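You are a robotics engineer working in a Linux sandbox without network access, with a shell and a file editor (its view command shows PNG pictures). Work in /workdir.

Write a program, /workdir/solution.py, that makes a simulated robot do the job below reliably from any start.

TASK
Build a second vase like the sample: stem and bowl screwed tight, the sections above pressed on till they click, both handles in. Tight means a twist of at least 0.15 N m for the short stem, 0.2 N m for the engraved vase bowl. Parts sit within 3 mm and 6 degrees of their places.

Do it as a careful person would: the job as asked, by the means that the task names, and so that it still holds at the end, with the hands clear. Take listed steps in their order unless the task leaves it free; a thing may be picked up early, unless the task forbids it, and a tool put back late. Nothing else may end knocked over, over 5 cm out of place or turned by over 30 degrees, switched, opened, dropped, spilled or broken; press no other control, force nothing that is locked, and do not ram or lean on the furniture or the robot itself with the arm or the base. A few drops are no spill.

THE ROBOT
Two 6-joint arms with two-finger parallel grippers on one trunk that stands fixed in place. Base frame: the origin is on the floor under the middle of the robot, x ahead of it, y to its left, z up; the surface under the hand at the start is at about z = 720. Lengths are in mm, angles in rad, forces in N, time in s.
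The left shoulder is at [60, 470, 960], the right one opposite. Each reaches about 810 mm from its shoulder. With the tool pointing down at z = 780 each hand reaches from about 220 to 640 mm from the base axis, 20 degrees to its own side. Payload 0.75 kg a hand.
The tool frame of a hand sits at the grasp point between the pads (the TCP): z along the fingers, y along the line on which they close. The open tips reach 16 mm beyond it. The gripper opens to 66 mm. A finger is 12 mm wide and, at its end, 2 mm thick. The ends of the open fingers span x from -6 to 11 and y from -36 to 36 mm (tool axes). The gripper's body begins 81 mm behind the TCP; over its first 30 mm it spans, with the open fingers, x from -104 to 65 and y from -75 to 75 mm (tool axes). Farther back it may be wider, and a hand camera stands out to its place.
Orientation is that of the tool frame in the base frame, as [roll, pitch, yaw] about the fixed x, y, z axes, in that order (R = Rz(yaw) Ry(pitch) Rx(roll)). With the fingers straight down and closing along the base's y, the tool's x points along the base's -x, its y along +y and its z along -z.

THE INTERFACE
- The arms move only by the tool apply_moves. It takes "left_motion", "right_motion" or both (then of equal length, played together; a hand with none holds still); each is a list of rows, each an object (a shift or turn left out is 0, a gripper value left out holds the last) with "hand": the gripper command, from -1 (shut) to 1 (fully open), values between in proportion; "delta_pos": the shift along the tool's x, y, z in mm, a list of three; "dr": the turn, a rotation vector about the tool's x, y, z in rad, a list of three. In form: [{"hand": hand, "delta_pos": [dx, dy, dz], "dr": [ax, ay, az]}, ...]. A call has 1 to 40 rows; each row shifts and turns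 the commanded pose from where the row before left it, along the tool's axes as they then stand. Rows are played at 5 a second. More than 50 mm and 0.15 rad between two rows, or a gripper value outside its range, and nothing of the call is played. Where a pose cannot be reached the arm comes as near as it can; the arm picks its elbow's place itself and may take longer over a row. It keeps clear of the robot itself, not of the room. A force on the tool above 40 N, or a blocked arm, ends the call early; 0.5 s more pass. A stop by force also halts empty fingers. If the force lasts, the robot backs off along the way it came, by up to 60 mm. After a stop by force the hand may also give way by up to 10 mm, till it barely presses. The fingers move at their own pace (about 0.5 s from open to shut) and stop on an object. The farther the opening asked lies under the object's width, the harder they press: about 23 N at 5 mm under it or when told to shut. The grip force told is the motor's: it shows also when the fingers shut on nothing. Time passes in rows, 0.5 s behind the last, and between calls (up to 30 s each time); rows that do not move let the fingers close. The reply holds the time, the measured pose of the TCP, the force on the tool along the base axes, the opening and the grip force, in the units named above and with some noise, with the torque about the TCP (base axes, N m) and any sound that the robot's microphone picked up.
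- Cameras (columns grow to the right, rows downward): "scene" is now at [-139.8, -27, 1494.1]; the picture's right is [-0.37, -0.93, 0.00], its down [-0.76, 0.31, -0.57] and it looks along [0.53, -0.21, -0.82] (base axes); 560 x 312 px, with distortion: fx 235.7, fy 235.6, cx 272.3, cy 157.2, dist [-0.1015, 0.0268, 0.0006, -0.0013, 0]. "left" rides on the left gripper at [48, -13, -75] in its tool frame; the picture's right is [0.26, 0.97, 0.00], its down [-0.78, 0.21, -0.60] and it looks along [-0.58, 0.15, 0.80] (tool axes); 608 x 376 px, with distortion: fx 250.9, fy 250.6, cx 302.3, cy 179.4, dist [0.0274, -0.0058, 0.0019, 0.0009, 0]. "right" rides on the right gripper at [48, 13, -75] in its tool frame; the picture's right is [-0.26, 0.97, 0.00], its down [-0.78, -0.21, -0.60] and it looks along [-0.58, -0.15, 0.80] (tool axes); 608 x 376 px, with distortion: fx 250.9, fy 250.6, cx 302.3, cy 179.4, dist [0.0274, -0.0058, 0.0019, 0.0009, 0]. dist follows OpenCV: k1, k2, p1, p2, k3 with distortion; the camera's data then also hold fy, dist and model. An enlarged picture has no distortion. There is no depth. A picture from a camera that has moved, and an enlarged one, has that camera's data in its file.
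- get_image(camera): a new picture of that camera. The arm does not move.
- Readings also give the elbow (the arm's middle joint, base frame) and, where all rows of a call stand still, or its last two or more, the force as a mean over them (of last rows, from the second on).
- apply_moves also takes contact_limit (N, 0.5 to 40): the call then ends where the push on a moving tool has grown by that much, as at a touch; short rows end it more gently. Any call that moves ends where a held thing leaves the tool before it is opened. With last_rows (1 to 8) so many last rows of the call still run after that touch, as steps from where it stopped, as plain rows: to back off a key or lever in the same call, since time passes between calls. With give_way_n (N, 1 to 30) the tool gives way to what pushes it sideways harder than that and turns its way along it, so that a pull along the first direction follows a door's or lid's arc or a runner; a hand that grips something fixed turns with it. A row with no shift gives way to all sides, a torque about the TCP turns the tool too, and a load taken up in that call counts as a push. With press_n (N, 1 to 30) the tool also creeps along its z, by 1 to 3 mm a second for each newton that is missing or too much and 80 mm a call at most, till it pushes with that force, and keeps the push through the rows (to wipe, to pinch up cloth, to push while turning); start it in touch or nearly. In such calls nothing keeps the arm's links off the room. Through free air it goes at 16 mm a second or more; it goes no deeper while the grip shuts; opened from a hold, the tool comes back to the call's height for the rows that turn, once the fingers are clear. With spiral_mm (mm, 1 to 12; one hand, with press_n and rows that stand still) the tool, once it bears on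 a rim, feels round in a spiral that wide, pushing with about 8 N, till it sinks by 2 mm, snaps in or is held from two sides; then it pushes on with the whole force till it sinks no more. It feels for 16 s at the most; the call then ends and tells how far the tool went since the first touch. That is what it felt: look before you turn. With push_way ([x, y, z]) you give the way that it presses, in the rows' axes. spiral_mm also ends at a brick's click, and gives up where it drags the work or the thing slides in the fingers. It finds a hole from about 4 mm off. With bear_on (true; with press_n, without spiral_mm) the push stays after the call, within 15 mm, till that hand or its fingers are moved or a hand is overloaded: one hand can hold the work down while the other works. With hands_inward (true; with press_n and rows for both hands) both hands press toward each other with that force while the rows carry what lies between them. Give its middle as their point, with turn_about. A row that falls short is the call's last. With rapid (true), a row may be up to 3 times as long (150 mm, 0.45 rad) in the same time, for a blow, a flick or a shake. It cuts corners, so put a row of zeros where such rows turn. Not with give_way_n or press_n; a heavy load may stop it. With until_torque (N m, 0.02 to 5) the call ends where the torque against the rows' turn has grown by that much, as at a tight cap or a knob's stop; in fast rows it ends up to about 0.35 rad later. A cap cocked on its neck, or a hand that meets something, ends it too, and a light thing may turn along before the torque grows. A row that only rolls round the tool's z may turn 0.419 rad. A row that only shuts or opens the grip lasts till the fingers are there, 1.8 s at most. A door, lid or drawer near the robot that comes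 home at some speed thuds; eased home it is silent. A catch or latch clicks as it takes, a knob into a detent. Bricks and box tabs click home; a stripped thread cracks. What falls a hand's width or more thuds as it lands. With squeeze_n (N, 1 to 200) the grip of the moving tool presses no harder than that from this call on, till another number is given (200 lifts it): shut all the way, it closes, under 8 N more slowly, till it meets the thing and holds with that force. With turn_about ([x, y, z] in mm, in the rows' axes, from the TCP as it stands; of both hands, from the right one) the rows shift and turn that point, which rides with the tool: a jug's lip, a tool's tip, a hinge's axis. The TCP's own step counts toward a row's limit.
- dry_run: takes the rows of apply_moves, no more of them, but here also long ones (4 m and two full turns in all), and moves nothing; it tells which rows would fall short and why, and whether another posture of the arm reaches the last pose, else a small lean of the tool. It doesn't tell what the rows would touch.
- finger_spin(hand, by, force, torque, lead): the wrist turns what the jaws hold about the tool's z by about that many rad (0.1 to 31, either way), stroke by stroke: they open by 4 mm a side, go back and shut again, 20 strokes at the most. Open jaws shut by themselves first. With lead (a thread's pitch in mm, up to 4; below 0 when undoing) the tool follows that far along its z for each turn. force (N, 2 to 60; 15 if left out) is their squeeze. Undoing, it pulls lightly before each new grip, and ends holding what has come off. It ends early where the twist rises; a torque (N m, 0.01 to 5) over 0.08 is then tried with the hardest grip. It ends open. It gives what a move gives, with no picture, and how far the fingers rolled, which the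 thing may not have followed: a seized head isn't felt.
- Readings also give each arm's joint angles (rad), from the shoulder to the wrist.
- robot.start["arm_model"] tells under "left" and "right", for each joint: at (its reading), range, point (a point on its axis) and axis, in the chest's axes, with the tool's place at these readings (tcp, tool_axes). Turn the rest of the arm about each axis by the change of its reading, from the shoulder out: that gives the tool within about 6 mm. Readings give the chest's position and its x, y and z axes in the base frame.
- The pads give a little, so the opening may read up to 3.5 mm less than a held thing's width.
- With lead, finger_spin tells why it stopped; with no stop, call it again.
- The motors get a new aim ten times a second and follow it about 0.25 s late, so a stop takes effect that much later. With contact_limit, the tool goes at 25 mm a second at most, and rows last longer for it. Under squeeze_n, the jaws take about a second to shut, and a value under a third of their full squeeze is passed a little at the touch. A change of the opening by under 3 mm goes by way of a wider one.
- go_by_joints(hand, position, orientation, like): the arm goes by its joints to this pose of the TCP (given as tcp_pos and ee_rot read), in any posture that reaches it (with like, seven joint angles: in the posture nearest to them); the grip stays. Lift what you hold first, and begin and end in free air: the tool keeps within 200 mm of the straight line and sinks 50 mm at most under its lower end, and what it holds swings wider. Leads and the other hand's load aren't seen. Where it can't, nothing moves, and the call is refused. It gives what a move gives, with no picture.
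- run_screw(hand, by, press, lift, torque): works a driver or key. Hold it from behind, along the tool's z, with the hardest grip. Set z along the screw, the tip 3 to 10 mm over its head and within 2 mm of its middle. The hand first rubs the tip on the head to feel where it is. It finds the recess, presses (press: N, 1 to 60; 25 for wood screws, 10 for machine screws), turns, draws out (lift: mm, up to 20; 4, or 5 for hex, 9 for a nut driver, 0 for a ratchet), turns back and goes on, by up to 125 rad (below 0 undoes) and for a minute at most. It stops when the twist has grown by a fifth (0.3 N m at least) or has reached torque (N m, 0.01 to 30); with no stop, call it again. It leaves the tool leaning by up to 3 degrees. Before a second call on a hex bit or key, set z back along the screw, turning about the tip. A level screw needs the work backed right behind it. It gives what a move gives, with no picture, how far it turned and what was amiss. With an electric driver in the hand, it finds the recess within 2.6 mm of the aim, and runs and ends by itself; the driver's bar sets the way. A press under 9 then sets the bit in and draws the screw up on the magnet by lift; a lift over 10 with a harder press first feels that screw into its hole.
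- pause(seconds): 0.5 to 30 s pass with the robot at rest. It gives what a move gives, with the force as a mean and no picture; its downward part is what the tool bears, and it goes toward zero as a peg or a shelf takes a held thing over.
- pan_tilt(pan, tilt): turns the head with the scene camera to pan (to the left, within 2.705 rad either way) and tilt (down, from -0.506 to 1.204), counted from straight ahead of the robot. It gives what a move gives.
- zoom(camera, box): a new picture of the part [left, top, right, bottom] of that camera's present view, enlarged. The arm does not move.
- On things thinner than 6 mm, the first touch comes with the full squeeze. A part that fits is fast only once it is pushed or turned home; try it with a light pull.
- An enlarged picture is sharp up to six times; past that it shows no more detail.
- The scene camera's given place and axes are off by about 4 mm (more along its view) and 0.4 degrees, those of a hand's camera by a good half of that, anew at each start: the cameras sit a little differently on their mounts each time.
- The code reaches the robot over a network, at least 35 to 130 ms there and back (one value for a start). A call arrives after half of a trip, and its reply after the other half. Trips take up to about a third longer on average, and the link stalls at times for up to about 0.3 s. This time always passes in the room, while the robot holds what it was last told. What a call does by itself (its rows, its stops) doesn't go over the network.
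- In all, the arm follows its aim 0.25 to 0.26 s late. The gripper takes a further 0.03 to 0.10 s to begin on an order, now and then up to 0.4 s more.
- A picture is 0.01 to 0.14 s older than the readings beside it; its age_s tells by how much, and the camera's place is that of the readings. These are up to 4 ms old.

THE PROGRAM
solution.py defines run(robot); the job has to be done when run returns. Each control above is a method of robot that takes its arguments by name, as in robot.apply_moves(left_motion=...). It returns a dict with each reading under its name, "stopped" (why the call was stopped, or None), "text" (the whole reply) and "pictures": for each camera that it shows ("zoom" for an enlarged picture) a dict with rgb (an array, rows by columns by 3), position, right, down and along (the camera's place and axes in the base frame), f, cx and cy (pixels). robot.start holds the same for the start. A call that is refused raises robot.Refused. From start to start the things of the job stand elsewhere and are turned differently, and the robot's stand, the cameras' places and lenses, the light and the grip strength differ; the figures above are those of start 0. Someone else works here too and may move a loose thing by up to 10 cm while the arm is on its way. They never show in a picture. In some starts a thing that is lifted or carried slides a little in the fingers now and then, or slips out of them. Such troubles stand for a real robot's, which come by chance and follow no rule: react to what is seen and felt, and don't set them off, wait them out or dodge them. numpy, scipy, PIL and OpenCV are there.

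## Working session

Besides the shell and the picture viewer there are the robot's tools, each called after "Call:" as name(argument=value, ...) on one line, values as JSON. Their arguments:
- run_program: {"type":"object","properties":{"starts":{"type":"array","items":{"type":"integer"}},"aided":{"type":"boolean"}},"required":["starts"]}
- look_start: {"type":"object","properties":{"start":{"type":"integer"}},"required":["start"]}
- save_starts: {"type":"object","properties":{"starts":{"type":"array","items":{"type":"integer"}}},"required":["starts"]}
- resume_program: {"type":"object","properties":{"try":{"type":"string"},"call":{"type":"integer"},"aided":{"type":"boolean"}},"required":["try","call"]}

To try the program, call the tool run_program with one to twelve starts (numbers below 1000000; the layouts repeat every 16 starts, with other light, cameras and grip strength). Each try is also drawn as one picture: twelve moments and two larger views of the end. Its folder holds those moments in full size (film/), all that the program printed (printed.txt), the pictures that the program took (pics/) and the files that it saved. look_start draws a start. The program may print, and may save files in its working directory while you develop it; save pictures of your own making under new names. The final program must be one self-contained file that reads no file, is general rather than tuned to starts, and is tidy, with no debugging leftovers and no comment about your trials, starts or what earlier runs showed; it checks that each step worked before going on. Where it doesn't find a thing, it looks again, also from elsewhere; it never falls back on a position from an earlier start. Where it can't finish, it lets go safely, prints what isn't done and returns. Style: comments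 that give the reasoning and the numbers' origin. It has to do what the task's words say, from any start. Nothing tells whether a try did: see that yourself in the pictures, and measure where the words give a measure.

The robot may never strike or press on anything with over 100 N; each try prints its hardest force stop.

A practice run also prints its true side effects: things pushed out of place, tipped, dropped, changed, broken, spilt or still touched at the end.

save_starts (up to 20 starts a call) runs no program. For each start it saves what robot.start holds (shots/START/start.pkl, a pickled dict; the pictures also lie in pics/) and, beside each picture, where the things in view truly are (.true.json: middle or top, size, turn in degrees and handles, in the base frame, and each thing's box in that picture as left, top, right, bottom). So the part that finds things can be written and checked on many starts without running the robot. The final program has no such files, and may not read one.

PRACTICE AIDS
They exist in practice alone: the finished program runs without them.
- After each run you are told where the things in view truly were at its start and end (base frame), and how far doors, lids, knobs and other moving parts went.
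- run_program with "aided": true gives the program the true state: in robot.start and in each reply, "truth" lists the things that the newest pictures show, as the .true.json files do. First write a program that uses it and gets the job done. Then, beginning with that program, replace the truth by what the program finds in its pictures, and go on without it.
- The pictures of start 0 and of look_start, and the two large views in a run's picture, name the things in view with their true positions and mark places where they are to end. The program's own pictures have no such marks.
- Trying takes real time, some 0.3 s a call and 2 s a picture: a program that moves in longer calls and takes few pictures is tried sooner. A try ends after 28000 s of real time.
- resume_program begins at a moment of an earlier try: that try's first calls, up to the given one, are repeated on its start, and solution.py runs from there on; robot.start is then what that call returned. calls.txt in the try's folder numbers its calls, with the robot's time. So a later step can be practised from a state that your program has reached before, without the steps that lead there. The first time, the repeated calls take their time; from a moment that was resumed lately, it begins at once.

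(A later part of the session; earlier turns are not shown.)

```bash
cd /workdir; cat src/d_vision.py
```

```text
# ---------------------------------------------------------------- pictures

def likeness(rgb, colour, grey):
    """How much white-balanced colours look like a material, from 0 to 1. `grey` is the table's brightness."""
    r, g, b = rgb[..., 0], rgb[..., 1], rgb[..., 2]
    light = (r + g + b) / 3
    yellow, red = (g - b) / (light + 12), (r - g) / (light + 12)
    if colour == 'brass':
        return np.clip((yellow - 0.06) / 0.14, 0, 1) * np.clip((0.42 - red) / 0.2, 0, 1)
    if colour == 'copper':
        return np.clip((red - 0.15) / 0.2, 0, 1)
    if colour == 'wood':
        return np.clip((red - 0.06) / 0.1, 0, 1) * np.clip((0.6 - red) / 0.15, 0, 1)
    level = (light / grey - 1.05) / 0.2 if colour == 'white' else (0.62 - light / grey) / 0.3
    return np.clip(level, 0, 1) * np.clip((0.25 - np.maximum(yellow, red)) / 0.12, 0, 1)


class View:
    """A picture and its camera. The pose has x to the right, y down and z along the view."""

    def __init__(self, picture, pose=None, table=(128, 128, 128)):
        axes = np.transpose([picture['right'], picture['down'], picture['along']])
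        self.pose = frame(picture['position'], Rotation.from_matrix(axes).as_matrix()) if pose is None else pose
        self.focal = vec(picture['f'], picture.get('fy', picture['f']))
        self.middle = vec(picture['cx'], picture['cy'])
        self.dist = picture.get('dist')
        self.grey = float(np.mean(table))       # the grey table, as this camera shows it, sets the white balance
        self.rgb = np.float32(picture['rgb']) * np.float32(self.grey / np.array(table))
        self.size = vec(*self.rgb.shape[1::-1])
        self.fingers = []                       # of the camera's own hand, as bodies in the camera's frame
        self.cache = {}

    @property
    def screens(self):
        """The parts of the robot that hide things in this picture."""
        return [Body(PLATE, np.eye(4))] + [Body(body.shape, self.pose @ body.pose) for body in self.fingers]

    @property
    def eye(self):
        return self.pose[:3, 3]

    def depth(self, P):
        return (np.asarray(P) - self.eye) @ self.pose[:3, 2]

    def project(self, P):
        local = (np.asarray(P) - self.eye) @ self.pose[:3, :3]
        xy = local[..., :2] / np.maximum(local[..., 2:], 1.0)
        if self.dist is not None:
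            k1, k2, p1, p2, k3 = self.dist
            x, y = xy[..., 0], xy[..., 1]
            r2 = np.minimum(x * x + y * y, 2.5)
            gain = 1 + r2 * (k1 + r2 * (k2 + r2 * k3))
            xy = np.stack([x * gain + 2 * p1 * x * y + p2 * (r2 + 2 * x * x),
                           y * gain + p1 * (r2 + 2 * y * y) + 2 * p2 * x * y], -1)
        return xy * self.focal + self.middle

    def ground(self, uv, z):
        """The point at height z that a pixel shows."""
        xy = (uv - self.middle) / self.focal
        if self.dist is not None:
            xy = cv2.undistortPoints(xy.reshape(1, 1, 2), np.eye(3), np.array(self.dist, float)).ravel()
        ray = self.pose[:3, :3] @ vec(*xy, 1)
        return self.eye + ray * (z - self.eye[2]) / min(ray[2], -0.05)

    def shows(self, P, border=0.0):
        uv = self.project(P)
        return (self.depth(P) > 15) & (uv > border).all(-1) & (uv < self.size - 1 - border).all(-1)

    def scale(self, P):
        """Pixels per millimetre at P."""
        return self.focal[0] / max(float(self.depth(P)), 20.0)

    def blurred(self, sigma):
        sigma = round(1.25 ** round(math.log(sigma, 1.25)), 2)
        if sigma not in self.cache:
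            self.cache[sigma] = cv2.GaussianBlur(self.rgb, (0, 0), sigma)
        return self.cache[sigma]

    def like(self, colour, shrink=1):
        if (colour, shrink) not in self.cache:
            small = cv2.resize(self.rgb, None, fx=1 / shrink, fy=1 / shrink, interpolation=cv2.INTER_AREA)
            self.cache[colour, shrink] = cv2.GaussianBlur(likeness(small, colour, self.grey), (0, 0), 0.8)
        return self.cache[colour, shrink]


def sample(image, uv):
    uv = np.float32(uv)
    return cv2.remap(image, uv[..., 0], uv[..., 1], cv2.INTER_LINEAR, borderMode=cv2.BORDER_REPLICATE)


def spread(shift, turn):
    """The covariance of independent shifts (mm) and turns (rad)."""
    return np.diag(np.maximum(np.r_[np.broadcast_to(shift, 3), np.broadcast_to(turn, 3)], 1e-5) ** 2.0)


class Mover:
    """Six unknowns of a fit: a shift of `centre` and a turn about it, with their spreads beforehand."""

    def __init__(self, centre, shift, turn):
        self.centre, self.cov = np.array(centre, float), spread(shift, turn)
        self.weight, self.x, self.motion = np.linalg.inv(self.cov), np.zeros(6), np.eye(4)

    def advance(self, step):
        self.x = np.r_[self.x[:3] + step[:3], rotvec(rot(step[3:]) @ rot(self.x[3:]))]
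        self.motion = twist(self.x, self.centre)


def moved(pose, mover):
    return pose if mover is None else mover.motion @ pose


def hidden(P, eye, bodies):
    """Which of the points P some body hides from the eye."""
    result = np.zeros(len(P), bool)
    if len(P) == 0 or len(bodies) == 0:
        return result
    poses = np.array([moved(body.pose, body.mover) for body in bodies])
    centres = np.einsum('nij,nj->ni', poses[:, :3, :3], [body.shape.middle for body in bodies]) + poses[:, :3, 3] - eye
    rays = unit(P - eye)
    reach = np.array([body.shape.bound for body in bodies])
    crossed = (np.sum(centres ** 2, axis=1) - (rays @ centres.T) ** 2 < reach ** 2).any(0)
    for k in np.flatnonzero(crossed):
        back = inverse(poses[k])
        start, end = apply(back, P), apply(back, eye)
        ray, length = unit(end - start), np.linalg.norm(end - start, axis=1)
        for solid in bodies[k].shape.solids:
            along = np.sum((solid.centre - start) * ray, axis=1)
            half = solid.bound ** 2 - np.sum((solid.centre - start) ** 2, axis=1) + along ** 2
            near, far = np.maximum(along - np.sqrt(np.abs(half)), 0.3), np.minimum(along + np.sqrt(np.abs(half)), length)
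            i = np.flatnonzero((half > 0) & (far > near) & ~result)
            if len(i):
                t = near[i, None] + (far - near)[i, None] * np.linspace(0, 1, 40) ** 1.3
                result[i] = solid.inside(start[i, None] + ray[i, None] * t[..., None]).any(1)
    return result


class Outline:
    """The visible contour points of a body in a view, with their normals in the picture."""

    def __init__(self, view, body, scene, pixels=6.0, screened=True):
        pose, scene = moved(body.pose, body.mover), scene + view.screens * screened
        self.scale = view.scale(pose[:3, 3])
        self.spacing = max(pixels / self.scale, 1.0)
        eye = apply(inverse(pose), view.eye)
        P, along, out, rim = merged([s.contour(eye, self.spacing) for s in body.shape.solids])
        P, along, out = apply(pose, P), along @ pose[:3, :3].T, out @ pose[:3, :3].T
        keep = view.shows(P, 3) & (np.linalg.norm(np.cross(along, unit(view.eye - P)), axis=1) > 0.2)
        keep[keep] = ~hidden(P[keep] + 0.45 * out[keep], view.eye, scene)
        self.P, along, out, self.rim = P[keep], along[keep], out[keep], rim[keep]
        self.uv = view.project(self.P)
        self.tangent = unit(view.project(self.P + 0.1 * along) - self.uv)
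        normal = self.tangent[:, ::-1] * [1, -1]
        flip = np.sum(normal * (view.project(self.P + 0.1 * out) - self.uv), axis=1) < 0
        self.normal = np.where(flip[:, None], -normal, normal)
        # Where the outline runs across something of the same colour, the colour tells nothing.
        free = np.flatnonzero(self.rim)
        beyond = self.P[free] + out[free] + 150 * unit(self.P[free] + out[free] - view.eye)
        self.rim[free] = ~hidden(beyond, view.eye, [b for b in scene if b.shape.colour == body.shape.colour])
        self.colour = body.shape.colour

    def edges(self, view, reach):
        """For each point the offsets (pixels along the normal) and weights of the best edges within reach."""
        step = max(reach / 14, 0.5)
        wide = max(step, 0.8)
        lag = int(round(wide / step))
        offsets = np.arange(-17 - lag, 18 + lag) * step
        line = self.uv[:, None] + self.normal[:, None] * offsets[:, None]
        rgb = np.mean([sample(view.blurred(0.7 * wide), line + self.tangent[:, None] * t) for t in (-2, 0, 2)], axis=0)
        change = rgb[:, 2 * lag:] - rgb[:, :-2 * lag]
        light = change.mean(-1)
        strength = np.sqrt(light ** 2 + 2 * np.sum((change - light[..., None]) ** 2, -1))
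        offsets, rgb = offsets[lag:-lag], rgb[:, lag:-lag]
        a, b, c = strength[:, 2:-4], strength[:, 3:-3], strength[:, 4:-2]
        place = offsets[3:-3] + step * np.clip(0.5 * (a - c) / np.minimum(a - 2 * b + c, -1e-6), -0.5, 0.5)
        contrast = (b / (rgb[:, 3:-3].mean(-1) + 25)) ** 2
        weight = np.where((b >= a) & (b > c), contrast / (contrast + 0.08 ** 2), 0)
        like = likeness(rgb, self.colour, view.grey)
        inner, outer = like[:, :-6], like[:, 6:]
        weight *= np.where(self.rim[:, None], 0.15 + 0.25 * inner + 0.6 * np.clip(inner - outer, 0, 1), 0.4)
        best = np.argsort(-weight, axis=1)[:, :5]
        return np.take_along_axis(place, best, 1), np.take_along_axis(weight, best, 1)

    def slopes(self, view, mover):
        """How far each point moves along its normal, in pixels, per unknown of the mover."""
        gradient = np.stack([np.sum((view.project(self.P + d) - self.uv) * self.normal, 1) for d in 0.1 * np.eye(3)], 1) / 0.1
        return np.c_[gradient, np.cross(self.P - mover.centre - mover.x[:3], gradient)]


def fit(views, bodies, reaches):
    """Moves the movers of bodies and cameras till the bodies' contours lie on the pictures' edges.

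    views: (view, mover or None). reaches: how far (mm) edges are sought in each round.
    Returns for each body its number of contour points, and how many of them found an edge.
    """
    movers = list(dict.fromkeys(m for m in [b.mover for b in bodies] + [m for _, m in views] if m is not None))
    slot = {m: slice(6 * i, 6 * i + 6) for i, m in enumerate(movers)}
    prior = block_diag(*[m.weight for m in movers])
    poses, counts = [view.pose for view, _ in views], np.zeros((len(bodies), 2))
    for reach in reaches:
        terms = []
        for view, camera in views:
            for k, body in enumerate(bodies):
                outline = Outline(view, body, bodies) if body.drawn else None
                if outline is None or len(outline.P) == 0:
                    continue
                pixels = max(reach * outline.scale, 2.5)
                J = np.zeros((len(outline.P), len(prior)))
                for mover, sign in ((body.mover, 1), (camera, -1)):
                    if mover is not None:
                        J[:, slot[mover]] += sign * outline.slopes(view, mover)
                ones = np.ones(len(J))
                # The shapes are good to about 0.12 mm; points closer than 3 mm err together.
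                terms.append((J, *outline.edges(view, pixels), ones * pixels,
                              ones * math.hypot(0.35, 0.12 * outline.scale), ones * min(outline.spacing / 3, 1), ones * k))
        if not terms:
            return 0 * counts
        J, place, weight, pixels, noise, share, owner = merged(terms)
        before, step = np.concatenate([m.x for m in movers]), np.zeros(len(prior))
        for narrowing in (0.6, 0.45, 0.35, 0.25, 0.2, 0.15, 0.15):
            sigma = np.maximum(pixels * narrowing, 1.3 * noise)
            pull = weight * np.exp(-0.5 * ((place - (J @ step)[:, None]) / sigma[:, None]) ** 2)
            total = pull.sum(1)
            trust = share * total / (total + 0.1) / np.maximum(0.5 * sigma, noise) ** 2
            aim = (pull * place).sum(1) / np.maximum(total, 1e-9)
            normal = J.T @ (J * trust[:, None]) + prior
            step = np.linalg.solve(normal, J.T @ (trust * aim) - prior @ before)
        cov = np.linalg.inv(normal)
        for m in movers:
            m.advance(step[slot[m]])
            m.cov = cov[slot[m], slot[m]]
        for (view, camera), pose in zip(views, poses):
            view.pose = moved(pose, camera)
        found = (weight * (np.abs(place - (J @ step)[:, None]) < 2 * noise[:, None] + 0.3)).max(1) > 0.12
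        counts = np.c_[np.bincount(owner.astype(int), minlength=len(bodies)), np.bincount(owner.astype(int), found, len(bodies))]
    return counts


def share(counts):
    """The part of some bodies' contour points that found an edge; 0 if hardly any are in view."""
    points, found = np.reshape(counts, (-1, 2)).sum(0)
    return found / max(points, 25)


def best_shift(view, bodies, scene, reach):
    """The shift in the picture, up to `reach` pixels, that best puts the bodies' colours inside their outlines.

    Returns the shift and a score, which is near 1 where the colour ends all along the outline.
    """
    shrink = int(max(reach / 20, view.scale(bodies[0].pose[:3, 3]) / 1.5)) + 1
    steps = np.arange(-int(reach / shrink), int(reach / shrink) + 1)
    shifts = np.stack(np.meshgrid(steps, steps), -1).reshape(-1, 2)
    score, count = np.zeros(len(shifts)), 0
    for body in bodies:
        outline = Outline(view, body, scene, 3 * shrink)
        uv, normal = (outline.uv[outline.rim] + 0.5) / shrink - 0.5, outline.normal[outline.rim]
        if len(uv):
            inner, outer = (sample(view.like(outline.colour, shrink), shifts[:, None] + uv + side * normal) for side in (-1.6, 1.6))
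            score += np.sum(np.maximum(inner - outer, -0.2) + 0.15 * inner, axis=1)
            count += len(uv)
    score = score / max(count, 12) - 0.05 * np.sum(shifts ** 2, axis=1) * (shrink / max(reach, 1)) ** 2
    return shifts[score.argmax()] * shrink, score.max()


def drift(view, bodies, scene, P, reach):
    """How far (mm, up to `reach`, across the view) some bodies near P show from where they are thought to be."""
    shift, score = best_shift(view, bodies, scene, reach * view.scale(P))
    return view.pose[:3, :2] @ shift / view.scale(P) * (score > 0.2)


def track(view, bodies, P, reach):
    """Fits some bodies, as one piece that is up to `reach` mm off the point P, to a view. Returns the match and their motion."""
    mover = Mover(P, reach / 2, 0.08)
    mover.advance(np.r_[drift(view, bodies, bodies, P, reach), 0, 0, 0])
    counts = fit([(view, None)], [Body(body.shape, body.pose, mover) for body in bodies], (max(reach / 3, 4), 3, 2, 1.4, 1))
    return share(counts), mover.motion


# ---------------------------------------------------------------- finding things on the table

def slide_onto(view, thing, others, reach):
    """Slides a thing over the table, by up to `reach` mm, to where the view shows its colours. Returns the score."""
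    bodies, P = thing.bodies(), thing.middle
    shift, score = best_shift(view, bodies, bodies + others, reach * view.scale(P))
    thing.pose = shifted(thing.pose, view.ground(view.project(P) + shift, P[2]) - P)
    return score


def exposure(view, thing, others):
    """The length of a thing's contour that a view shows, and what part that is of the length with nothing in the way."""
    bodies = thing.bodies()
    P = np.concatenate([Outline(view, body, bodies, max(4 * view.scale(thing.middle), 1), False).P for body in bodies])
    count = np.sum(~hidden(P, view.eye, others + view.screens))
    return 4 * count, count / max(len(P), 1)


def best_view(views, thing, others):
    return max(views, key=lambda view: view.scale(thing.middle) * exposure(view, thing, others)[0] ** 3)


def pin_down(views, thing, others):
    """Fits a thing at rest to some views. Returns how well it matches them, from 0 to about 1."""
    tilt = 0.1 if thing.tilted or thing.perched else 0.004
    mover = Mover(thing.middle, (4, 4, 3 if thing.perched else 1), (tilt, tilt, 0.15))
    views = [copy.copy(view) for view in views]     # the first is trusted, the others may be a little off
    cameras = [None] + [Mover(thing.middle, 2, 0.002) for _ in views[1:]]
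    counts = fit(list(zip(views, cameras)), thing.bodies(mover) + others, (4, 2.5, 1.5, 1))
    thing.pose = mover.motion @ thing.pose
    bodies = thing.bodies()
    return share(counts) * np.mean([best_shift(view, bodies, bodies + others, 0)[1] * min(exposure(view, thing, others)[1] / 0.7, 1)
                                    for view in views])


def enough(thing):
    """Right parts match by 0.5 to 0.9 and wrong ones by less; in a stack fewer edges show."""
    return 0.48 if len(thing.pieces) == 1 else 0.3


def spots(view, colour):
    """The pixels round which a view shows most of a colour."""
    mass = cv2.GaussianBlur(view.like(colour, 2), (0, 0), 3)
    peaks = (mass == cv2.dilate(mass, np.ones((13, 13)))) & (mass > 0.25)
    return cv2.connectedComponentsWithStats(np.uint8(peaks))[3][1:] * 2 + 0.5


def turns(fold, radius):
    """Turns about the vertical that move a point at that radius by 16 mm at most: a fit finds the rest."""
    count = int(2 * math.pi / fold * radius / 16) + 1 if fold else 1
    return [rot(UP * 2 * math.pi / max(fold, 1) * k / count) for k in range(count)]


def overlap(thing, others):
    """Whether a thing would stand in one of some others. It may lean on a piece that cannot be mistaken for it."""
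    first, colours = np.array(thing.posts()), {shape.colour for shape, _ in thing.pieces}
    for other in others:
        for shape, place in other.pieces:
            second = np.array(Thing([(shape, place)], other.pose).posts())
            apart = np.linalg.norm(first[:, None, :2] - second[:, :2], axis=-1)
            if (apart < (0.7 if shape.colour in colours else 0.3) * (first[:, None, 2] + second[:, 2])).any():
                return True
    return False


def candidates(views, pieces, known, allowed, tumbled, jointly):
    """Poses in which the views may show a thing, as (match, thing), each fitted to all views jointly or to the best one."""
    others = [body for thing in known for body in thing.bodies(drawn=False)]
    trunk = [piece for piece in pieces if piece[0] is not HANDLE] or pieces
    handles = pieces[len(trunk):]
    # One piece's colour leads the search: copper if there is any, since little else has it.
    shape, place = next((piece for piece in trunk if piece[0].colour == 'copper'), trunk[0])
    rests = RESTS[shape] if tumbled and len(pieces) == 1 and shape in RESTS else [np.eye(4)]
    starts = [frame(R=R) @ rest for rest in rests
              for R in (turns(shape.fold, shape.radius) if abs(rest[2, 2]) > 0.99 else turns(1, 45))]
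    level = TABLE + np.mean([apply(rest @ place, UP * shape.height / 2)[2] for rest in rests])
    seen = [(view, view.ground(uv, level), norm(uv / view.size - 0.5)) for view in views for uv in spots(view, shape.colour)]
    rough, tried, chosen = [], [], []
    for view, P, _ in sorted(seen, key=lambda spot: spot[2]):
        if allowed(P) and all(norm(P - Q) > 0.5 * shape.radius for Q in tried) \
                and not hidden(P[None] + UP * shape.height / 2, view.eye, others + view.screens)[0]:
            tried.append(P)
            for start in starts:
                thing = Thing(trunk, shifted(start, [*P[:2], TABLE]))
                rough.append((slide_onto(view, thing, others, max(shape.radius, shape.height / 2) + 8), thing))
    for score, thing in sorted(rough, key=lambda pair: -pair[0]):
        if score > 0.25 and len(chosen) < 4 * len(rests) and not overlap(thing, known) and all(
                norm(thing.place - other.place) > 8 or norm(thing.pose[:3, 2] - other.pose[:3, 2]) > 0.25 for other in chosen):
            chosen.append(Thing(pieces, thing.pose))
    for thing in chosen:
        view = best_view(views, thing, others)
        if handles:     # they settle the turn that the rest leaves open
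            options = [Thing(handles, thing.pose @ frame(R=R)) for R in (turns(1, 4) if shape.fold else turns(1, 70))]
            thing.pose = max(options, key=lambda o: best_shift(view, o.bodies(), others, 6 * view.scale(o.middle))[1]).pose
        yield pin_down([view] + [other for other in views if jointly and other is not view], thing, others), thing


def search(views, wanted, known, allowed, tumbled, jointly):
    """Finds the wanted things (name: pieces) in the views, beside the known ones. The best matches are given out first.

    allowed: tells the places to search. tumbled: whether parts may have fallen over.
    jointly: whether the views are close-ups of one place; they never all match as well as the best alone.
    """
    found = {}
    # The big things come first, so that their brass is not taken for loose parts.
    for names in [[name] for name in wanted if len(wanted[name]) > 1] + [[name for name in wanted if len(wanted[name]) == 1]]:
        matches = [(*match, name) for name in names
                   for match in candidates(views, wanted[name], known + list(found.values()), allowed, tumbled, jointly)]
        for match, thing, name in sorted(matches, key=lambda entry: -entry[0]):
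            if match > enough(thing) - 0.13 * jointly and name not in found and not overlap(thing, known + list(found.values())):
                found[name] = thing
    return found
```

```bash
cd /workdir; cat src/g_plan.py; cat src/c_parts.py
```

```text
# ---------------------------------------------------------------- choosing grasps and places

# Where the pads meet each part: height on the part, distance behind the fingertips, the gap they then
# read and the opening to come with. They hold the widest ring, the foot by its stud, a handle by its top.
Grip = collections.namedtuple('Grip', 'height depth gap opening')
GRIPS = {'foot': Grip(32, 6, 7.0, 36), 'bead': Grip(5.5, 2, 35.3, 56), 'stem': Grip(15, 4.5, 26.7, 50),
         'bowl': Grip(45, 5, 56.6, OPEN), 'band': Grip(8, 4, 58.0, OPEN), 'shoulder': Grip(7, 3.5, 57.4, OPEN),
         'collar': Grip(7.5, 3.5, 30.7, 52), 'neck': Grip(14, 4, 22.9, 46), 'knop': Grip(12, 5, 28.8, 52),
         'mouth': Grip(44, 7, 52.1, OPEN), 'handle': Grip(77.5, 6.5, 7.3, 32), 'block': Grip(16, 6, 49.0, OPEN)}
# A fallen part is held at the same ring, or else by its base, below the lugs, by the tube, by the bow; with less room to spare.
FALLEN_GRIPS = {name: grip._replace(depth=3.5, opening=min(grip.gap + 18, OPEN)) for name, grip in (
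    GRIPS | {'bowl': Grip(3.5, 0, 24.8, 0), 'shoulder': Grip(3, 0, 57.4, 0), 'neck': Grip(9, 0, 23.4, 0),
             'mouth': Grip(8, 0, 19.5, 0)}).items()}
Grasp = collections.namedtuple('Grasp', 'cost arm grip tool balls')     # tool: its pose in the part's frame
NO_GRASP = Grasp(math.inf, None, None, None, None)
AWKWARD = 2.5       # the cost from which another way is looked for


def pinch(name, towards, lean):
    """The tool's pose in a part's frame when the middles of the pads meet it. The fingers close level."""
    grip = GRIPS[name]
    return facing([6 if name == 'handle' else 0, 0, grip.height], towards, lean) @ frame([-PAD, 0, grip.depth - TIP])


def holds(name):
    """The costs and the poses of all ways to hold a part from its top."""
    if name == 'handle':    # leaning so that the hand will clear the vase's mouth
        ways = [(cost, math.pi, lean) for cost, lean in ((1.0, 0.45), (0, 0.55), (0.15, 0.65), (0.7, 0.8))]
    else:
        free = {'shoulder': 0.55, 'block': 0.1}.get(name, math.pi)      # off the lugs; flat on the block's sides
        ways = [(2 * abs(lean) + 0.3 * (lean < 0), towards, lean) for towards in np.arange(36) * math.pi / 18
                if abs(wrap(towards, math.pi)) < free for lean in (0, 0.15, 0.3, 0.45, 0.6, 0.72, -0.2, -0.4, -0.6)]
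    return np.array([way[0] for way in ways]), np.array([pinch(name, *way[1:]) for way in ways])


def fallen_holds(name, pose):
    """The same for a part that has fallen over: from above, with the fingers closing across its axis or the handle's bow."""
    grip, bow = FALLEN_GRIPS[name], HANDLE.solids[0]
    spines = zip(bow.path[5:37:5], bow.along[5:37:5]) if name == 'handle' else [(UP * grip.height, UP)]     # short of its curl
    costs, tools = [], []
    for P, along in spines:
        headings = heading(pose[:3, :3] @ along) + np.arange(0, 6, math.pi / 6 if pose[2, 2] < -0.95 else math.pi)
        for towards, lean, roll in itertools.product(headings, np.arange(-4, 5) * 0.2, (0, 0.2, -0.2, 0.4, -0.4)):
            T = frame(apply(pose, P), rot(roll * vec(math.cos(towards), math.sin(towards), 0))) @ facing([0, 0, 0], towards, lean)
            tool = inverse(pose) @ T @ frame([-PAD, 0, grip.depth - TIP])
            lowest = T[2, 3] + grip.depth * T[2, 2] - grip.opening / 2 * abs(T[2, 1])       # of the open fingertips
            # Its top stays free for the other hand; the foot's stud is hidden from below.
            if -0.35 < tool[2, 2] < (0.3 if name == 'foot' else 1.1) and (roll == 0 or lowest > TABLE + 1.5 and pose[2, 2] > -0.95):
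                costs.append(2 * abs(lean))
                tools.append(tool)
    return np.array(costs), np.array(tools)


def approach(name, pose, tools):
    """The tool's poses, on a new axis before the last two: at its grips on a part, over the part, and back for a look."""
    height = PARTS[name].height - GRIPS[name].height + GRIPS[name].depth + 5
    over = shifted(pose @ tools, UP * (height if (pose[..., 2, 2] > 0.99).all() else 40))
    return np.stack([pose @ tools, over, over @ frame([0, 0, -78 if name == 'block' else -32])], -3)


def all_round(T, count=24, cost=0.0):
    return [(cost, T @ frame(R=rot(UP * 2 * math.pi * k / count))) for k in range(count)]


def crowding(room):
    """The cost of coming close to something. The balls are 3 to 8 mm bigger than the hand."""
    return np.where(room > 1, np.maximum(14 - room, 0) / 5, math.inf)


def strain(arm, gap, poses, posts):
    """The costs of series of tool poses (close to things, elbow or wrist nearly straight, wrist turned far), and their postures."""
    q = arm.postures(poses)
    able = np.isfinite(q).all((1, 2))
    costs = np.full(len(q), math.inf)
    if able.any():
        costs[able] = crowding(arm.room(q[able], posts, gap, low=True).min(1)) \
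            + 3 * np.maximum([0.8, 0.6] - q[able][..., [2, 4]].min(1), 0).sum(1) + np.abs(q[able, 0]) @ vec(0, 0, 0, 0.5, 0, 0.15)
    return costs, q


class Planner(Cell):
    """Chooses the arm, the grasp and the place for each move."""

    def grasps(self, name, pose, posts):
        """The ways in which either arm can take a part at a pose, the easiest first. Only the right one draws handles."""
        fallen = pose[2, 2] < 0.85
        grip, (prices, tools) = (FALLEN_GRIPS[name], fallen_holds(name, pose)) if fallen else (GRIPS[name], holds(name))
        prices, found = prices + 5 * np.abs(tools[:, :3, 1] @ pose[2, :3]), []      # the fingers had better close level
        for arm in [self.right] if name == 'handle' and not fallen else self.arms.values():
            costs, q = strain(arm, grip.opening, approach(name, pose, tools), posts)
            costs += prices + self.whim * self.random.random(len(costs))
            able = costs < math.inf
            if able.any():
                found += [Grasp(cost, arm, grip, tool, balls)
                          for cost, tool, balls in zip(costs[able], tools[able], arm.balls(q[able], grip.opening))]
        return sorted(found, key=lambda grasp: grasp.cost)

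    def best_goal(self, name, arm, tool, goals):
        """Of the goals (cost, pose of the part), the easiest one to reach with a grasp: its cost and pose."""
        if not goals:
            return math.inf, None
        tools = np.array([goal for _, goal in goals]) @ tool
        posts = self.posts(name, 'foot') if goals[0][1][2, 3] > TABLE + 10 else self.posts(name)
        costs, _ = strain(arm, GRIPS[name].opening, np.stack([tools, shifted(tools, UP * 45)], 1), posts)
        costs += [cost for cost, _ in goals] + self.whim * self.random.random(len(costs))
        return costs.min(), goals[costs.argmin()][1]

    def easiest(self, name, posts):
        """The cost of the easiest grasp on a part, as it stands among some posts."""
        return min((grasp.cost for grasp in self.grasps(name, self.things[name].pose, posts)), default=math.inf)

    def plan(self, name, grasps, goals):
        """The easiest of the grasps that also reaches one of the goals, with the cost of both."""
        best, tried = NO_GRASP, collections.Counter()
        for grasp in grasps:
            kind = grasp.arm, round(grasp.tool[2, 0], 2)        # grasps of the same lean reach much the same goals
            tried[kind] += 1
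            if grasp.cost < best.cost and tried[kind] <= 2:
                cost = grasp.cost + self.best_goal(name, grasp.arm, grasp.tool, goals)[0]
                best = grasp._replace(cost=cost) if cost < best.cost else best
        return best

    def onward(self, name, arm):
        """The ways to hold a part from its top, with what it would cost an arm to bring it to the vase or to a resting place."""
        prices, tools = holds(name)
        if name == 'handle':        # the vase is turned to suit the arm
            return prices + 2 * (arm is self.left), tools
        ends = [(2.0, self.resting_places(name))] + ([(0.0, self.seats(name))] if ORDER[len(self.vase.pieces)] == name else [])
        leans = tools[:, 2, 0].round(2)
        for lean in set(leans):
            prices[leans == lean] += min(price + self.best_goal(name, arm, tools[leans == lean][0], goals)[0] for price, goals in ends)
        return prices, tools

    def meeting(self, name, giver, hold, gap, prices, tools):
        """The easiest way to pass a part in the air from a hand, which has it at the pose `hold`, to the other one.

        Returns the cost, the giver's pose, and the one of the tools (poses in the part's frame) that the taker comes to.
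        """
        taker, opening, posts, count = giver.other, GRIPS[name].opening, self.posts(name), 5000
        # The fingers pass between each other, where their balls are 5 mm too big each.
        shutting = np.vstack([hand_balls(width) for width in np.linspace(opening, GRIPS[name].gap, 3)])
        prices = prices + crowding(between_balls(placed(shutting, tools), placed(hand_balls(gap), inverse(hold))) + 10)
        k = self.random.choice(np.argsort(prices)[:12], count)
        part = np.tile(np.eye(4), (count, 1, 1))
        part[:, :3, :3] = Rotation.from_quat(self.random.normal(size=(count, 4))).as_matrix()
        part[:, :3, 3] = self.random.uniform([300, -170, TABLE + 90], [560, 170, TABLE + 340], (count, 3))
        costs, postures = prices[k] + (part[:, 2, 3] - TABLE) / 200, []
        for arm, T, width in ((giver, part @ inverse(hold), gap), (taker, part @ tools[k], opening)):
            q = arm.postures(np.stack([T, T @ frame([0, 0, -75])], 1), loosely=True)
            costs[np.isnan(q).any((1, 2))] = math.inf
            able = costs < math.inf
            if not able.any():
                return math.inf, None, None
            strained = np.maximum(np.c_[0.9 - q[able, :, 2], 0.8 - q[able, :, 4], np.abs(q[able, 0, 3:]) - [1.5, 1.8, 2.5]], 0)
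            costs[able] += 3 * strained.sum(1) + crowding(arm.room(q[able], posts, width).min(1) - 25)
            postures.append(q[:, 0])
        first, second = (arm.balls(q[able]) for arm, q in zip((giver, taker), postures))
        forearms = np.minimum(between_balls(first[:, -5:], second), between_balls(first, second[:, -5:]))
        costs[able] += crowding(forearms - 25)
        best = costs.argmin()
        return costs[best], part[best] @ inverse(hold), tools[k[best]]

    def pickup(self, name):
        """The easiest grasp on a fallen part from which the other hand can take it over."""
        best, grasps = NO_GRASP, self.grasps(name, self.things[name].pose, self.posts(name))
        for arm in self.arms.values():
            onward = self.onward(name, arm.other)
            for grasp in [grasp for grasp in grasps if grasp.arm is arm][:12]:
                if grasp.cost + onward[0].min() + 1 < best.cost:
                    cost = grasp.cost + self.meeting(name, arm, inverse(grasp.tool), grasp.grip.gap, *onward)[0]
                    best = grasp._replace(cost=cost) if cost < best.cost else best
        if best.arm is None:
            raise Trouble(f'no hand can pick up the fallen {name}')
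        return best

    def seats(self, name):
        """The poses in which a section may sit on the vase, each with a cost."""
        seat = self.vase.pose @ frame(UP * SEATS[name])
        if name == 'shoulder':      # best with a lug toward the arm that brings the handles
            seat = seat @ frame(R=rot(UP * (heading(self.right.chain.shoulder - self.vase.place) - heading(seat[:3, 0]))))
            return [(2 * abs(wrap(k * math.pi / 12, math.pi)), T) for k, (_, T) in enumerate(all_round(seat))]
        if name == 'mouth':         # on the sample a petal points along the lugs
            return all_round(seat @ frame(R=self.piece('shoulder')[:3, :3]), 8)
        return all_round(seat)

    @staticmethod
    def tower(site, name):
        """The posts of the vase when a section's turn comes. It wanders by a centimetre while it is screwed."""
        count = ORDER.index(name)
        posts = Thing(KIT['sample'][:count], frame(site)).posts()
        return [(x, y, radius + 10, top) for x, y, radius, top in posts]

    def free_places(self, name, room, posts):
        """Places for a thing with some mm of room to the posts; among the kit, where the table is known to be."""
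        known = np.array([post for thing in self.things.values() for post in thing.posts()] + self.vacated)
        radius = PARTS[name].radius
        front, back = max((known[:, 0] - known[:, 2]).min() + radius + 15, PLATE_EDGE + 95), known[:, 0].max()
        right, left = known[:, 1].min() + radius, known[:, 1].max() + 60
        places = np.array([(x, y, TABLE) for x in np.arange(front, max(back, front + 1), 12) for y in np.arange(right, left, 12)])
        return places[distance(np.c_[places, np.full(len(places), radius)], posts) > room]

    def resting_places(self, name, reserved=()):
        """Poses on the table, with costs, from which a thing is easily taken: parts by the left hand, handles by the right.

        reserved: posts that will be there later.
        """
        thing, posts = self.things[name], self.posts(name) + list(reserved)
        places = self.free_places(name, 22, posts)
        costs = np.linalg.norm(places - thing.place, axis=1) / 500
        if len(places) == 0:
            return []
        if name == 'block':
            poses = np.array([frame(P, thing.pose[:3, :3]) for P in places])
            for _, place in thing.pieces[1:]:
                tools = approach('handle', poses @ place, pinch('handle', math.pi, 0.6))
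                costs += strain(self.right, GRIPS['handle'].opening, tools, posts)[0]
            return [(costs[k], poses[k]) for k in np.argsort(costs)[:60] if costs[k] < math.inf]
        poses = np.array([frame(P, rot(UP * heading(P - self.left.chain.shoulder))) for P in places])
        costs += np.min([2 * lean + strain(self.left, GRIPS[name].opening, approach(name, poses, pinch(name, 0, lean)), posts)[0]
                         for lean in (0, 0.3)], axis=0)
        # Both the easiest places and the easy ones nearest to the right arm, which may have to bring it.
        nearest = costs + np.linalg.norm(places - self.right.chain.shoulder, axis=1) / 40
        chosen = set(np.argsort(costs)[:6]) | set(np.argsort(nearest)[:30:3])
        return [goal for k in chosen if costs[k] < math.inf for goal in all_round(poses[k], 12, costs[k])]

    def on_site(self, name, places):
        """Whether a loose part would have to make way for the foot at each of the places."""
        return np.linalg.norm((places - self.things[name].place)[..., :2], axis=-1) < SHAPES['foot'].radius + SHAPES[name].radius + 16

    def choose_site(self):
        """Where to build: in easy reach of both arms, and so that the growing vase stands in the way of few parts."""
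        foot, places = self.vase, self.free_places('foot', 16, self.posts(*ORDER))
        places = np.vstack([foot.place, places])
        to_left, to_right = (np.linalg.norm((places - arm.chain.shoulder)[:, :2], axis=1) for arm in self.arms.values())
        # Beyond 490 mm the left hand can't stand upright over the mouth, beyond 675 the right can't bring a handle.
        costs = (np.maximum(to_left - 450, 0) + np.maximum(to_right - 630, 0) + 20 * np.maximum(to_left - 485, 0)
                 + 20 * np.maximum(to_right - 670, 0)) / 40 + self.whim * self.random.random(len(places))
        costs += np.maximum(PLATE_EDGE + 115 - places[:, 0], 0) / 25      # the vase wanders, and the table ends near the plate
        costs[0] -= 1.0
        # The left hand has to swing all round while it screws.
        costs += crowding(distance(np.c_[places + UP * 165, 90 + 0 * costs], self.posts(*ORDER)) + 14) * 3
        order = np.argsort(costs)[:120]
        for count, name in enumerate(ORDER[1:], 1):
            grasps = self.grasps(name, self.things[name].pose, self.posts(*ORDER[:count + 1]))[:200:2]
            prices, balls = np.array([grasp.cost for grasp in grasps]), np.array([grasp.balls for grasp in grasps])
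            for k in order:
                if self.on_site(name, places[k]):
                    costs[k] += 1.5 * AWKWARD
                elif grasps:
                    extra = np.min(prices + crowding(distance(balls, self.tower(places[k], name)).min((1, 2)))) - prices[0]
                    costs[k] += min(extra, AWKWARD)     # at worst the part is set aside first
        return places[order[np.argmin(costs[order])]]


# ---------------------------------------------------------------- the kit
# Profiles (radius, height in mm) were fitted to enlarged pictures of each part, to about 0.15 mm.
# The seat heights add up to the sample's 288 mm.

def turned(colour, seat, *profile, more=(), pillars=(), fold=0, faint=None):
    profile = np.reshape(profile, (-1, 2))
    return Shape(colour, [Lathe(profile, faint), *more], [(0, 0, *profile.max(0)), *pillars], seat, fold)


def fluted_rim():
    angle = np.linspace(0, 2 * math.pi, 240, endpoint=False)
    radius = 26.6 + 2.2 * np.cos(8 * angle)
    points = np.c_[radius * np.cos(angle), radius * np.sin(angle), np.full(240, 44.4)]
    return Wire(points, np.roll(points, -1, axis=0) - np.roll(points, 1, axis=0), True)


LUG = vec(31, 0, 28)        # the mouth of a handle's socket on the shoulder
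LUGS = [solid for x in (LUG[0], -LUG[0]) for solid in (box((x - 7, x + 7), (-6.6, 6.6), (12, 28)), square(x, 3.45, 28))]

SHAPES = {
    'foot': turned('brass', 22.0, 0, 0, 32.9, 0, 33.1, 4, 26.7, 8.4, 20.3, 13, 16.6, 16.2, 14.3, 18.6, 13, 22.05,
                   3.67, 22.05, 3.67, 42.3, 3.1, 43.1, 0, 43.1),
    'bead': turned('black', 10.0, 4.44, 0, 15.3, 0, 17.7, 1.55, 18.5, 5, 17.7, 8.45, 15.3, 10, 4.44, 10),
    'stem': turned('brass', 30.0, 4.9, 0, 11.9, 0, 11.9, 3, 9.4, 6, 10.15, 7.35, 13.55, 11.15, 14.3, 14.9, 13.5, 18.9,
                   10.15, 22.6, 9.4, 24, 11.9, 26.9, 11.9, 29.95, 4.74, 29.95, 4.74, 38.6, 3.9, 39.9, 0, 39.9, 0, 12, 4, 12),
    'bowl': turned('brass', 50.0, 5.3, 0, 12.95, 0, 12.85, 6.1, 14.1, 9.85, 17.3, 15.4, 21.4, 21.3, 25.1, 28.7, 27.85, 37.1,
                   28.9, 42.3, 28.9, 50.1, 26.45, 50.1, 26.45, 55, 25.3, 56.1, 24.6, 56.1, 24.45, 50.7, 25, 45, 22.5, 29,
                   14.3, 20, 13, 14, 0, 14, 0, 10, 5, 10),
    'band': turned('copper', 16.0, 27.25, 0, 29.25, 0, 29.95, 1.6, 29.8, 3.8, 29.8, 12.3, 29.95, 14.2, 29.3, 16.05,
                   25.55, 16.05, 25.55, 21, 24.35, 22.05, 23.7, 22.05, 23.7, 15.1, 27.25, 12),
    'shoulder': turned('brass', 43.0, 26.5, 0, 29.15, 0, 29.15, 9, 28.6, 13.35, 25.45, 22.1, 20.7, 30.2, 15.75, 37.4, 14.05, 41.6,
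                       13.6, 43.2, 10.55, 43.2, 10.55, 49, 9.6, 50.2, 8.75, 50.2, 8.7, 42.4, 12.8, 35.8, 23, 22, 26.5, 8,
                       more=LUGS, pillars=[(x, 0, 9.6, 28) for x in (LUG[0], -LUG[0])], fold=2),
    'collar': turned('copper', 14.0, 11.3, 0, 13.9, 0, 15.6, 2.1, 15.95, 3.5, 16, 10.3, 15.35, 11.7, 13.05, 14.05,
                     9.5, 14.05, 9.5, 20, 8.55, 21.05, 7.7, 21.05, 7.7, 13.2, 11.3, 11.9),
    'neck': turned('black', 36.0, 10.3, 0, 12.9, 0, 12.35, 11.7, 11.45, 18, 10.9, 25.9, 10.9, 35.9, 8.2, 35.9, 8.2, 41.5,
                   7.1, 42.85, 6.35, 42.85, 6.35, 34.8, 7.7, 31.6, 10.3, 7),
    'knop': turned('brass', 22.0, 8.95, 0, 11.35, 0, 13.95, 3.35, 15.6, 8.9, 15.75, 12.2, 14.95, 16.1, 13.45, 19.5, 10.55, 22,
                   7.1, 22, 7.1, 27.6, 6.15, 28.9, 5.3, 28.9, 5.3, 21, 11, 16, 8.95, 7),
    'mouth': turned('brass', 45.0, 7.4, 0, 10.25, 0, 10.25, 11.1, 11.35, 19.1, 13.3, 26.9, 15.7, 32.55, 19.5, 38.5, 23, 44,
                    22, 44, 14.5, 33, 8.5, 18.2, 7.3, 7.1, more=[fluted_rim()], pillars=[(0, 0, 28.8, 45)], fold=8, faint=34),
}
ORDER = list(SHAPES)
SEATS = dict(zip(ORDER, np.cumsum([0] + [shape.seat for shape in SHAPES.values()])))    # each section's bottom on the vase

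# A handle's frame is at the bottom of its square peg, with x toward its bow.
PEG = 12.0
HANDLE = Shape('brass', [Tube([0, 18.8, 2, 26, 9.1, 33.5, 16.5, 41.3, 18.4, 50.9, 18.8, 63.1, 12.5, 72.9, 5.2, 77.8, -3.4, 75.9,
                               -6.1, 69.2, -3.7, 63.9, 1.4, 62.1], 3.95),
                         box((-5.05, 5.05), (-5.05, 5.05), (PEG, 18.7)), box((-3, 3), (-3, 3), (0, PEG))],
               [(-2, 0, 9, 82), (7, 0, 9, 82), (15, 0, 9, 78)])
SOCKETS = [frame(R=rot(UP * turn)) @ frame(LUG - UP * PEG) for turn in (0, math.pi)]     # in the shoulder's frame
BLOCK = Shape('wood', [box((-50, 50), (-25, 25), (0, 24))], [(x, y, 18, 24) for x in (-37, -12, 12, 37) for y in (-12, 12)],
              fold=2)
# Of the sample's sign only the sloping label is modelled.
SIGN = Shape('white', [Hull([(x, y, z + dz) for x, z in ((-15, 4), (12, 24)) for y in (-35, 35) for dz in (0, 0.3)])],
             [(0, y, 23, 27) for y in (-24, 0, 24)])
# The robot's own base plate, as far as it hides and overhangs the table (from dry runs and pictures).
PLATE_EDGE, PLATE_TOP = 186.0, 835.0
PLATE = Shape('grey', [box((-200, PLATE_EDGE), (-600, 600), (600, PLATE_TOP), drawn=False)])

# What is to be found on the table, as lists of pieces.
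KIT = {'sample': [(SHAPES[name], frame(UP * SEATS[name])) for name in ORDER]
       + [(HANDLE, frame(UP * SEATS['shoulder']) @ socket) for socket in SOCKETS],
       'block': [(BLOCK, np.eye(4))] + [(HANDLE, frame([x, 0, 24 - PEG], rot(-UP * math.pi / 2))) for x in (-28, 28)],
       'sign': [(SIGN, np.eye(4))],
       **{name: [(shape, np.eye(4))] for name, shape in SHAPES.items()}}
PARTS = {**SHAPES, 'handle': HANDLE, 'block': BLOCK}


def resting(shape, tilt, roll):
    """The pose of a shape that is rolled about its axis, tilted (degrees) and laid on the origin."""
    R = rot([math.radians(tilt), 0, 0]) @ rot(UP * math.radians(roll))
    return frame([*(-R[:2, 2] * shape.height / 2), -shape.lowest(R)], R)


# How a part can come to lie after a fall: the tilts that put its centre of mass over a broad face of its hull.
# Flat rings may also lean on a neighbour, and a handle on its block.
RESTS = {PARTS[name]: [resting(PARTS[name], tilt, roll) for tilt in tilts for roll in (rolls if tilt % 180 else [0])]
         for name, tilts, rolls in (('foot', (0, 127), [0]), ('bead', (0, 20), [0]), ('stem', (0, 81, 99), [0]),
                                    ('bowl', (0, 67, 136, 180), [0]), ('band', (0, 17, 90, 163, 180), [0]),
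                                    ('shoulder', (0, 119), [0, -25, 25]), ('collar', (0, 25, 90, 125, 180), [0]),
                                    ('neck', (0, 93), [0]), ('knop', (0, 75, 100, 128), [0]),
                                    ('mouth', (0, 68, 180), [0, 22.5]), ('handle', (90, 55, 72, 108, 125), [0, 180]))}


def fingers(gap):
    """Both fingers in the tool frame, as fitted to pictures: a wedge at the tip, and a rough bound behind it."""
    tip = [(x, y, 16) for x in (-1.2, 8.7) for y in (-0.1, 1.5)]
    middle = [(x, y, -30) for x in (-18.2, 17.7) for y in (4.65, 22.2)]
    root = [(x, y, z) for x, z in ((-22, -62), (30, -55), (28, -40)) for y in (6, 28)]
    solids = []
    for side in (1, -1):
        place = lambda corners: (np.array(corners) + [0, gap / 2, 0]) * [1, side, 1]
        solids += [Hull(place(tip + middle), above=-22), Hull(place(middle + root), drawn=False)]
    return Shape('black', solids)
```

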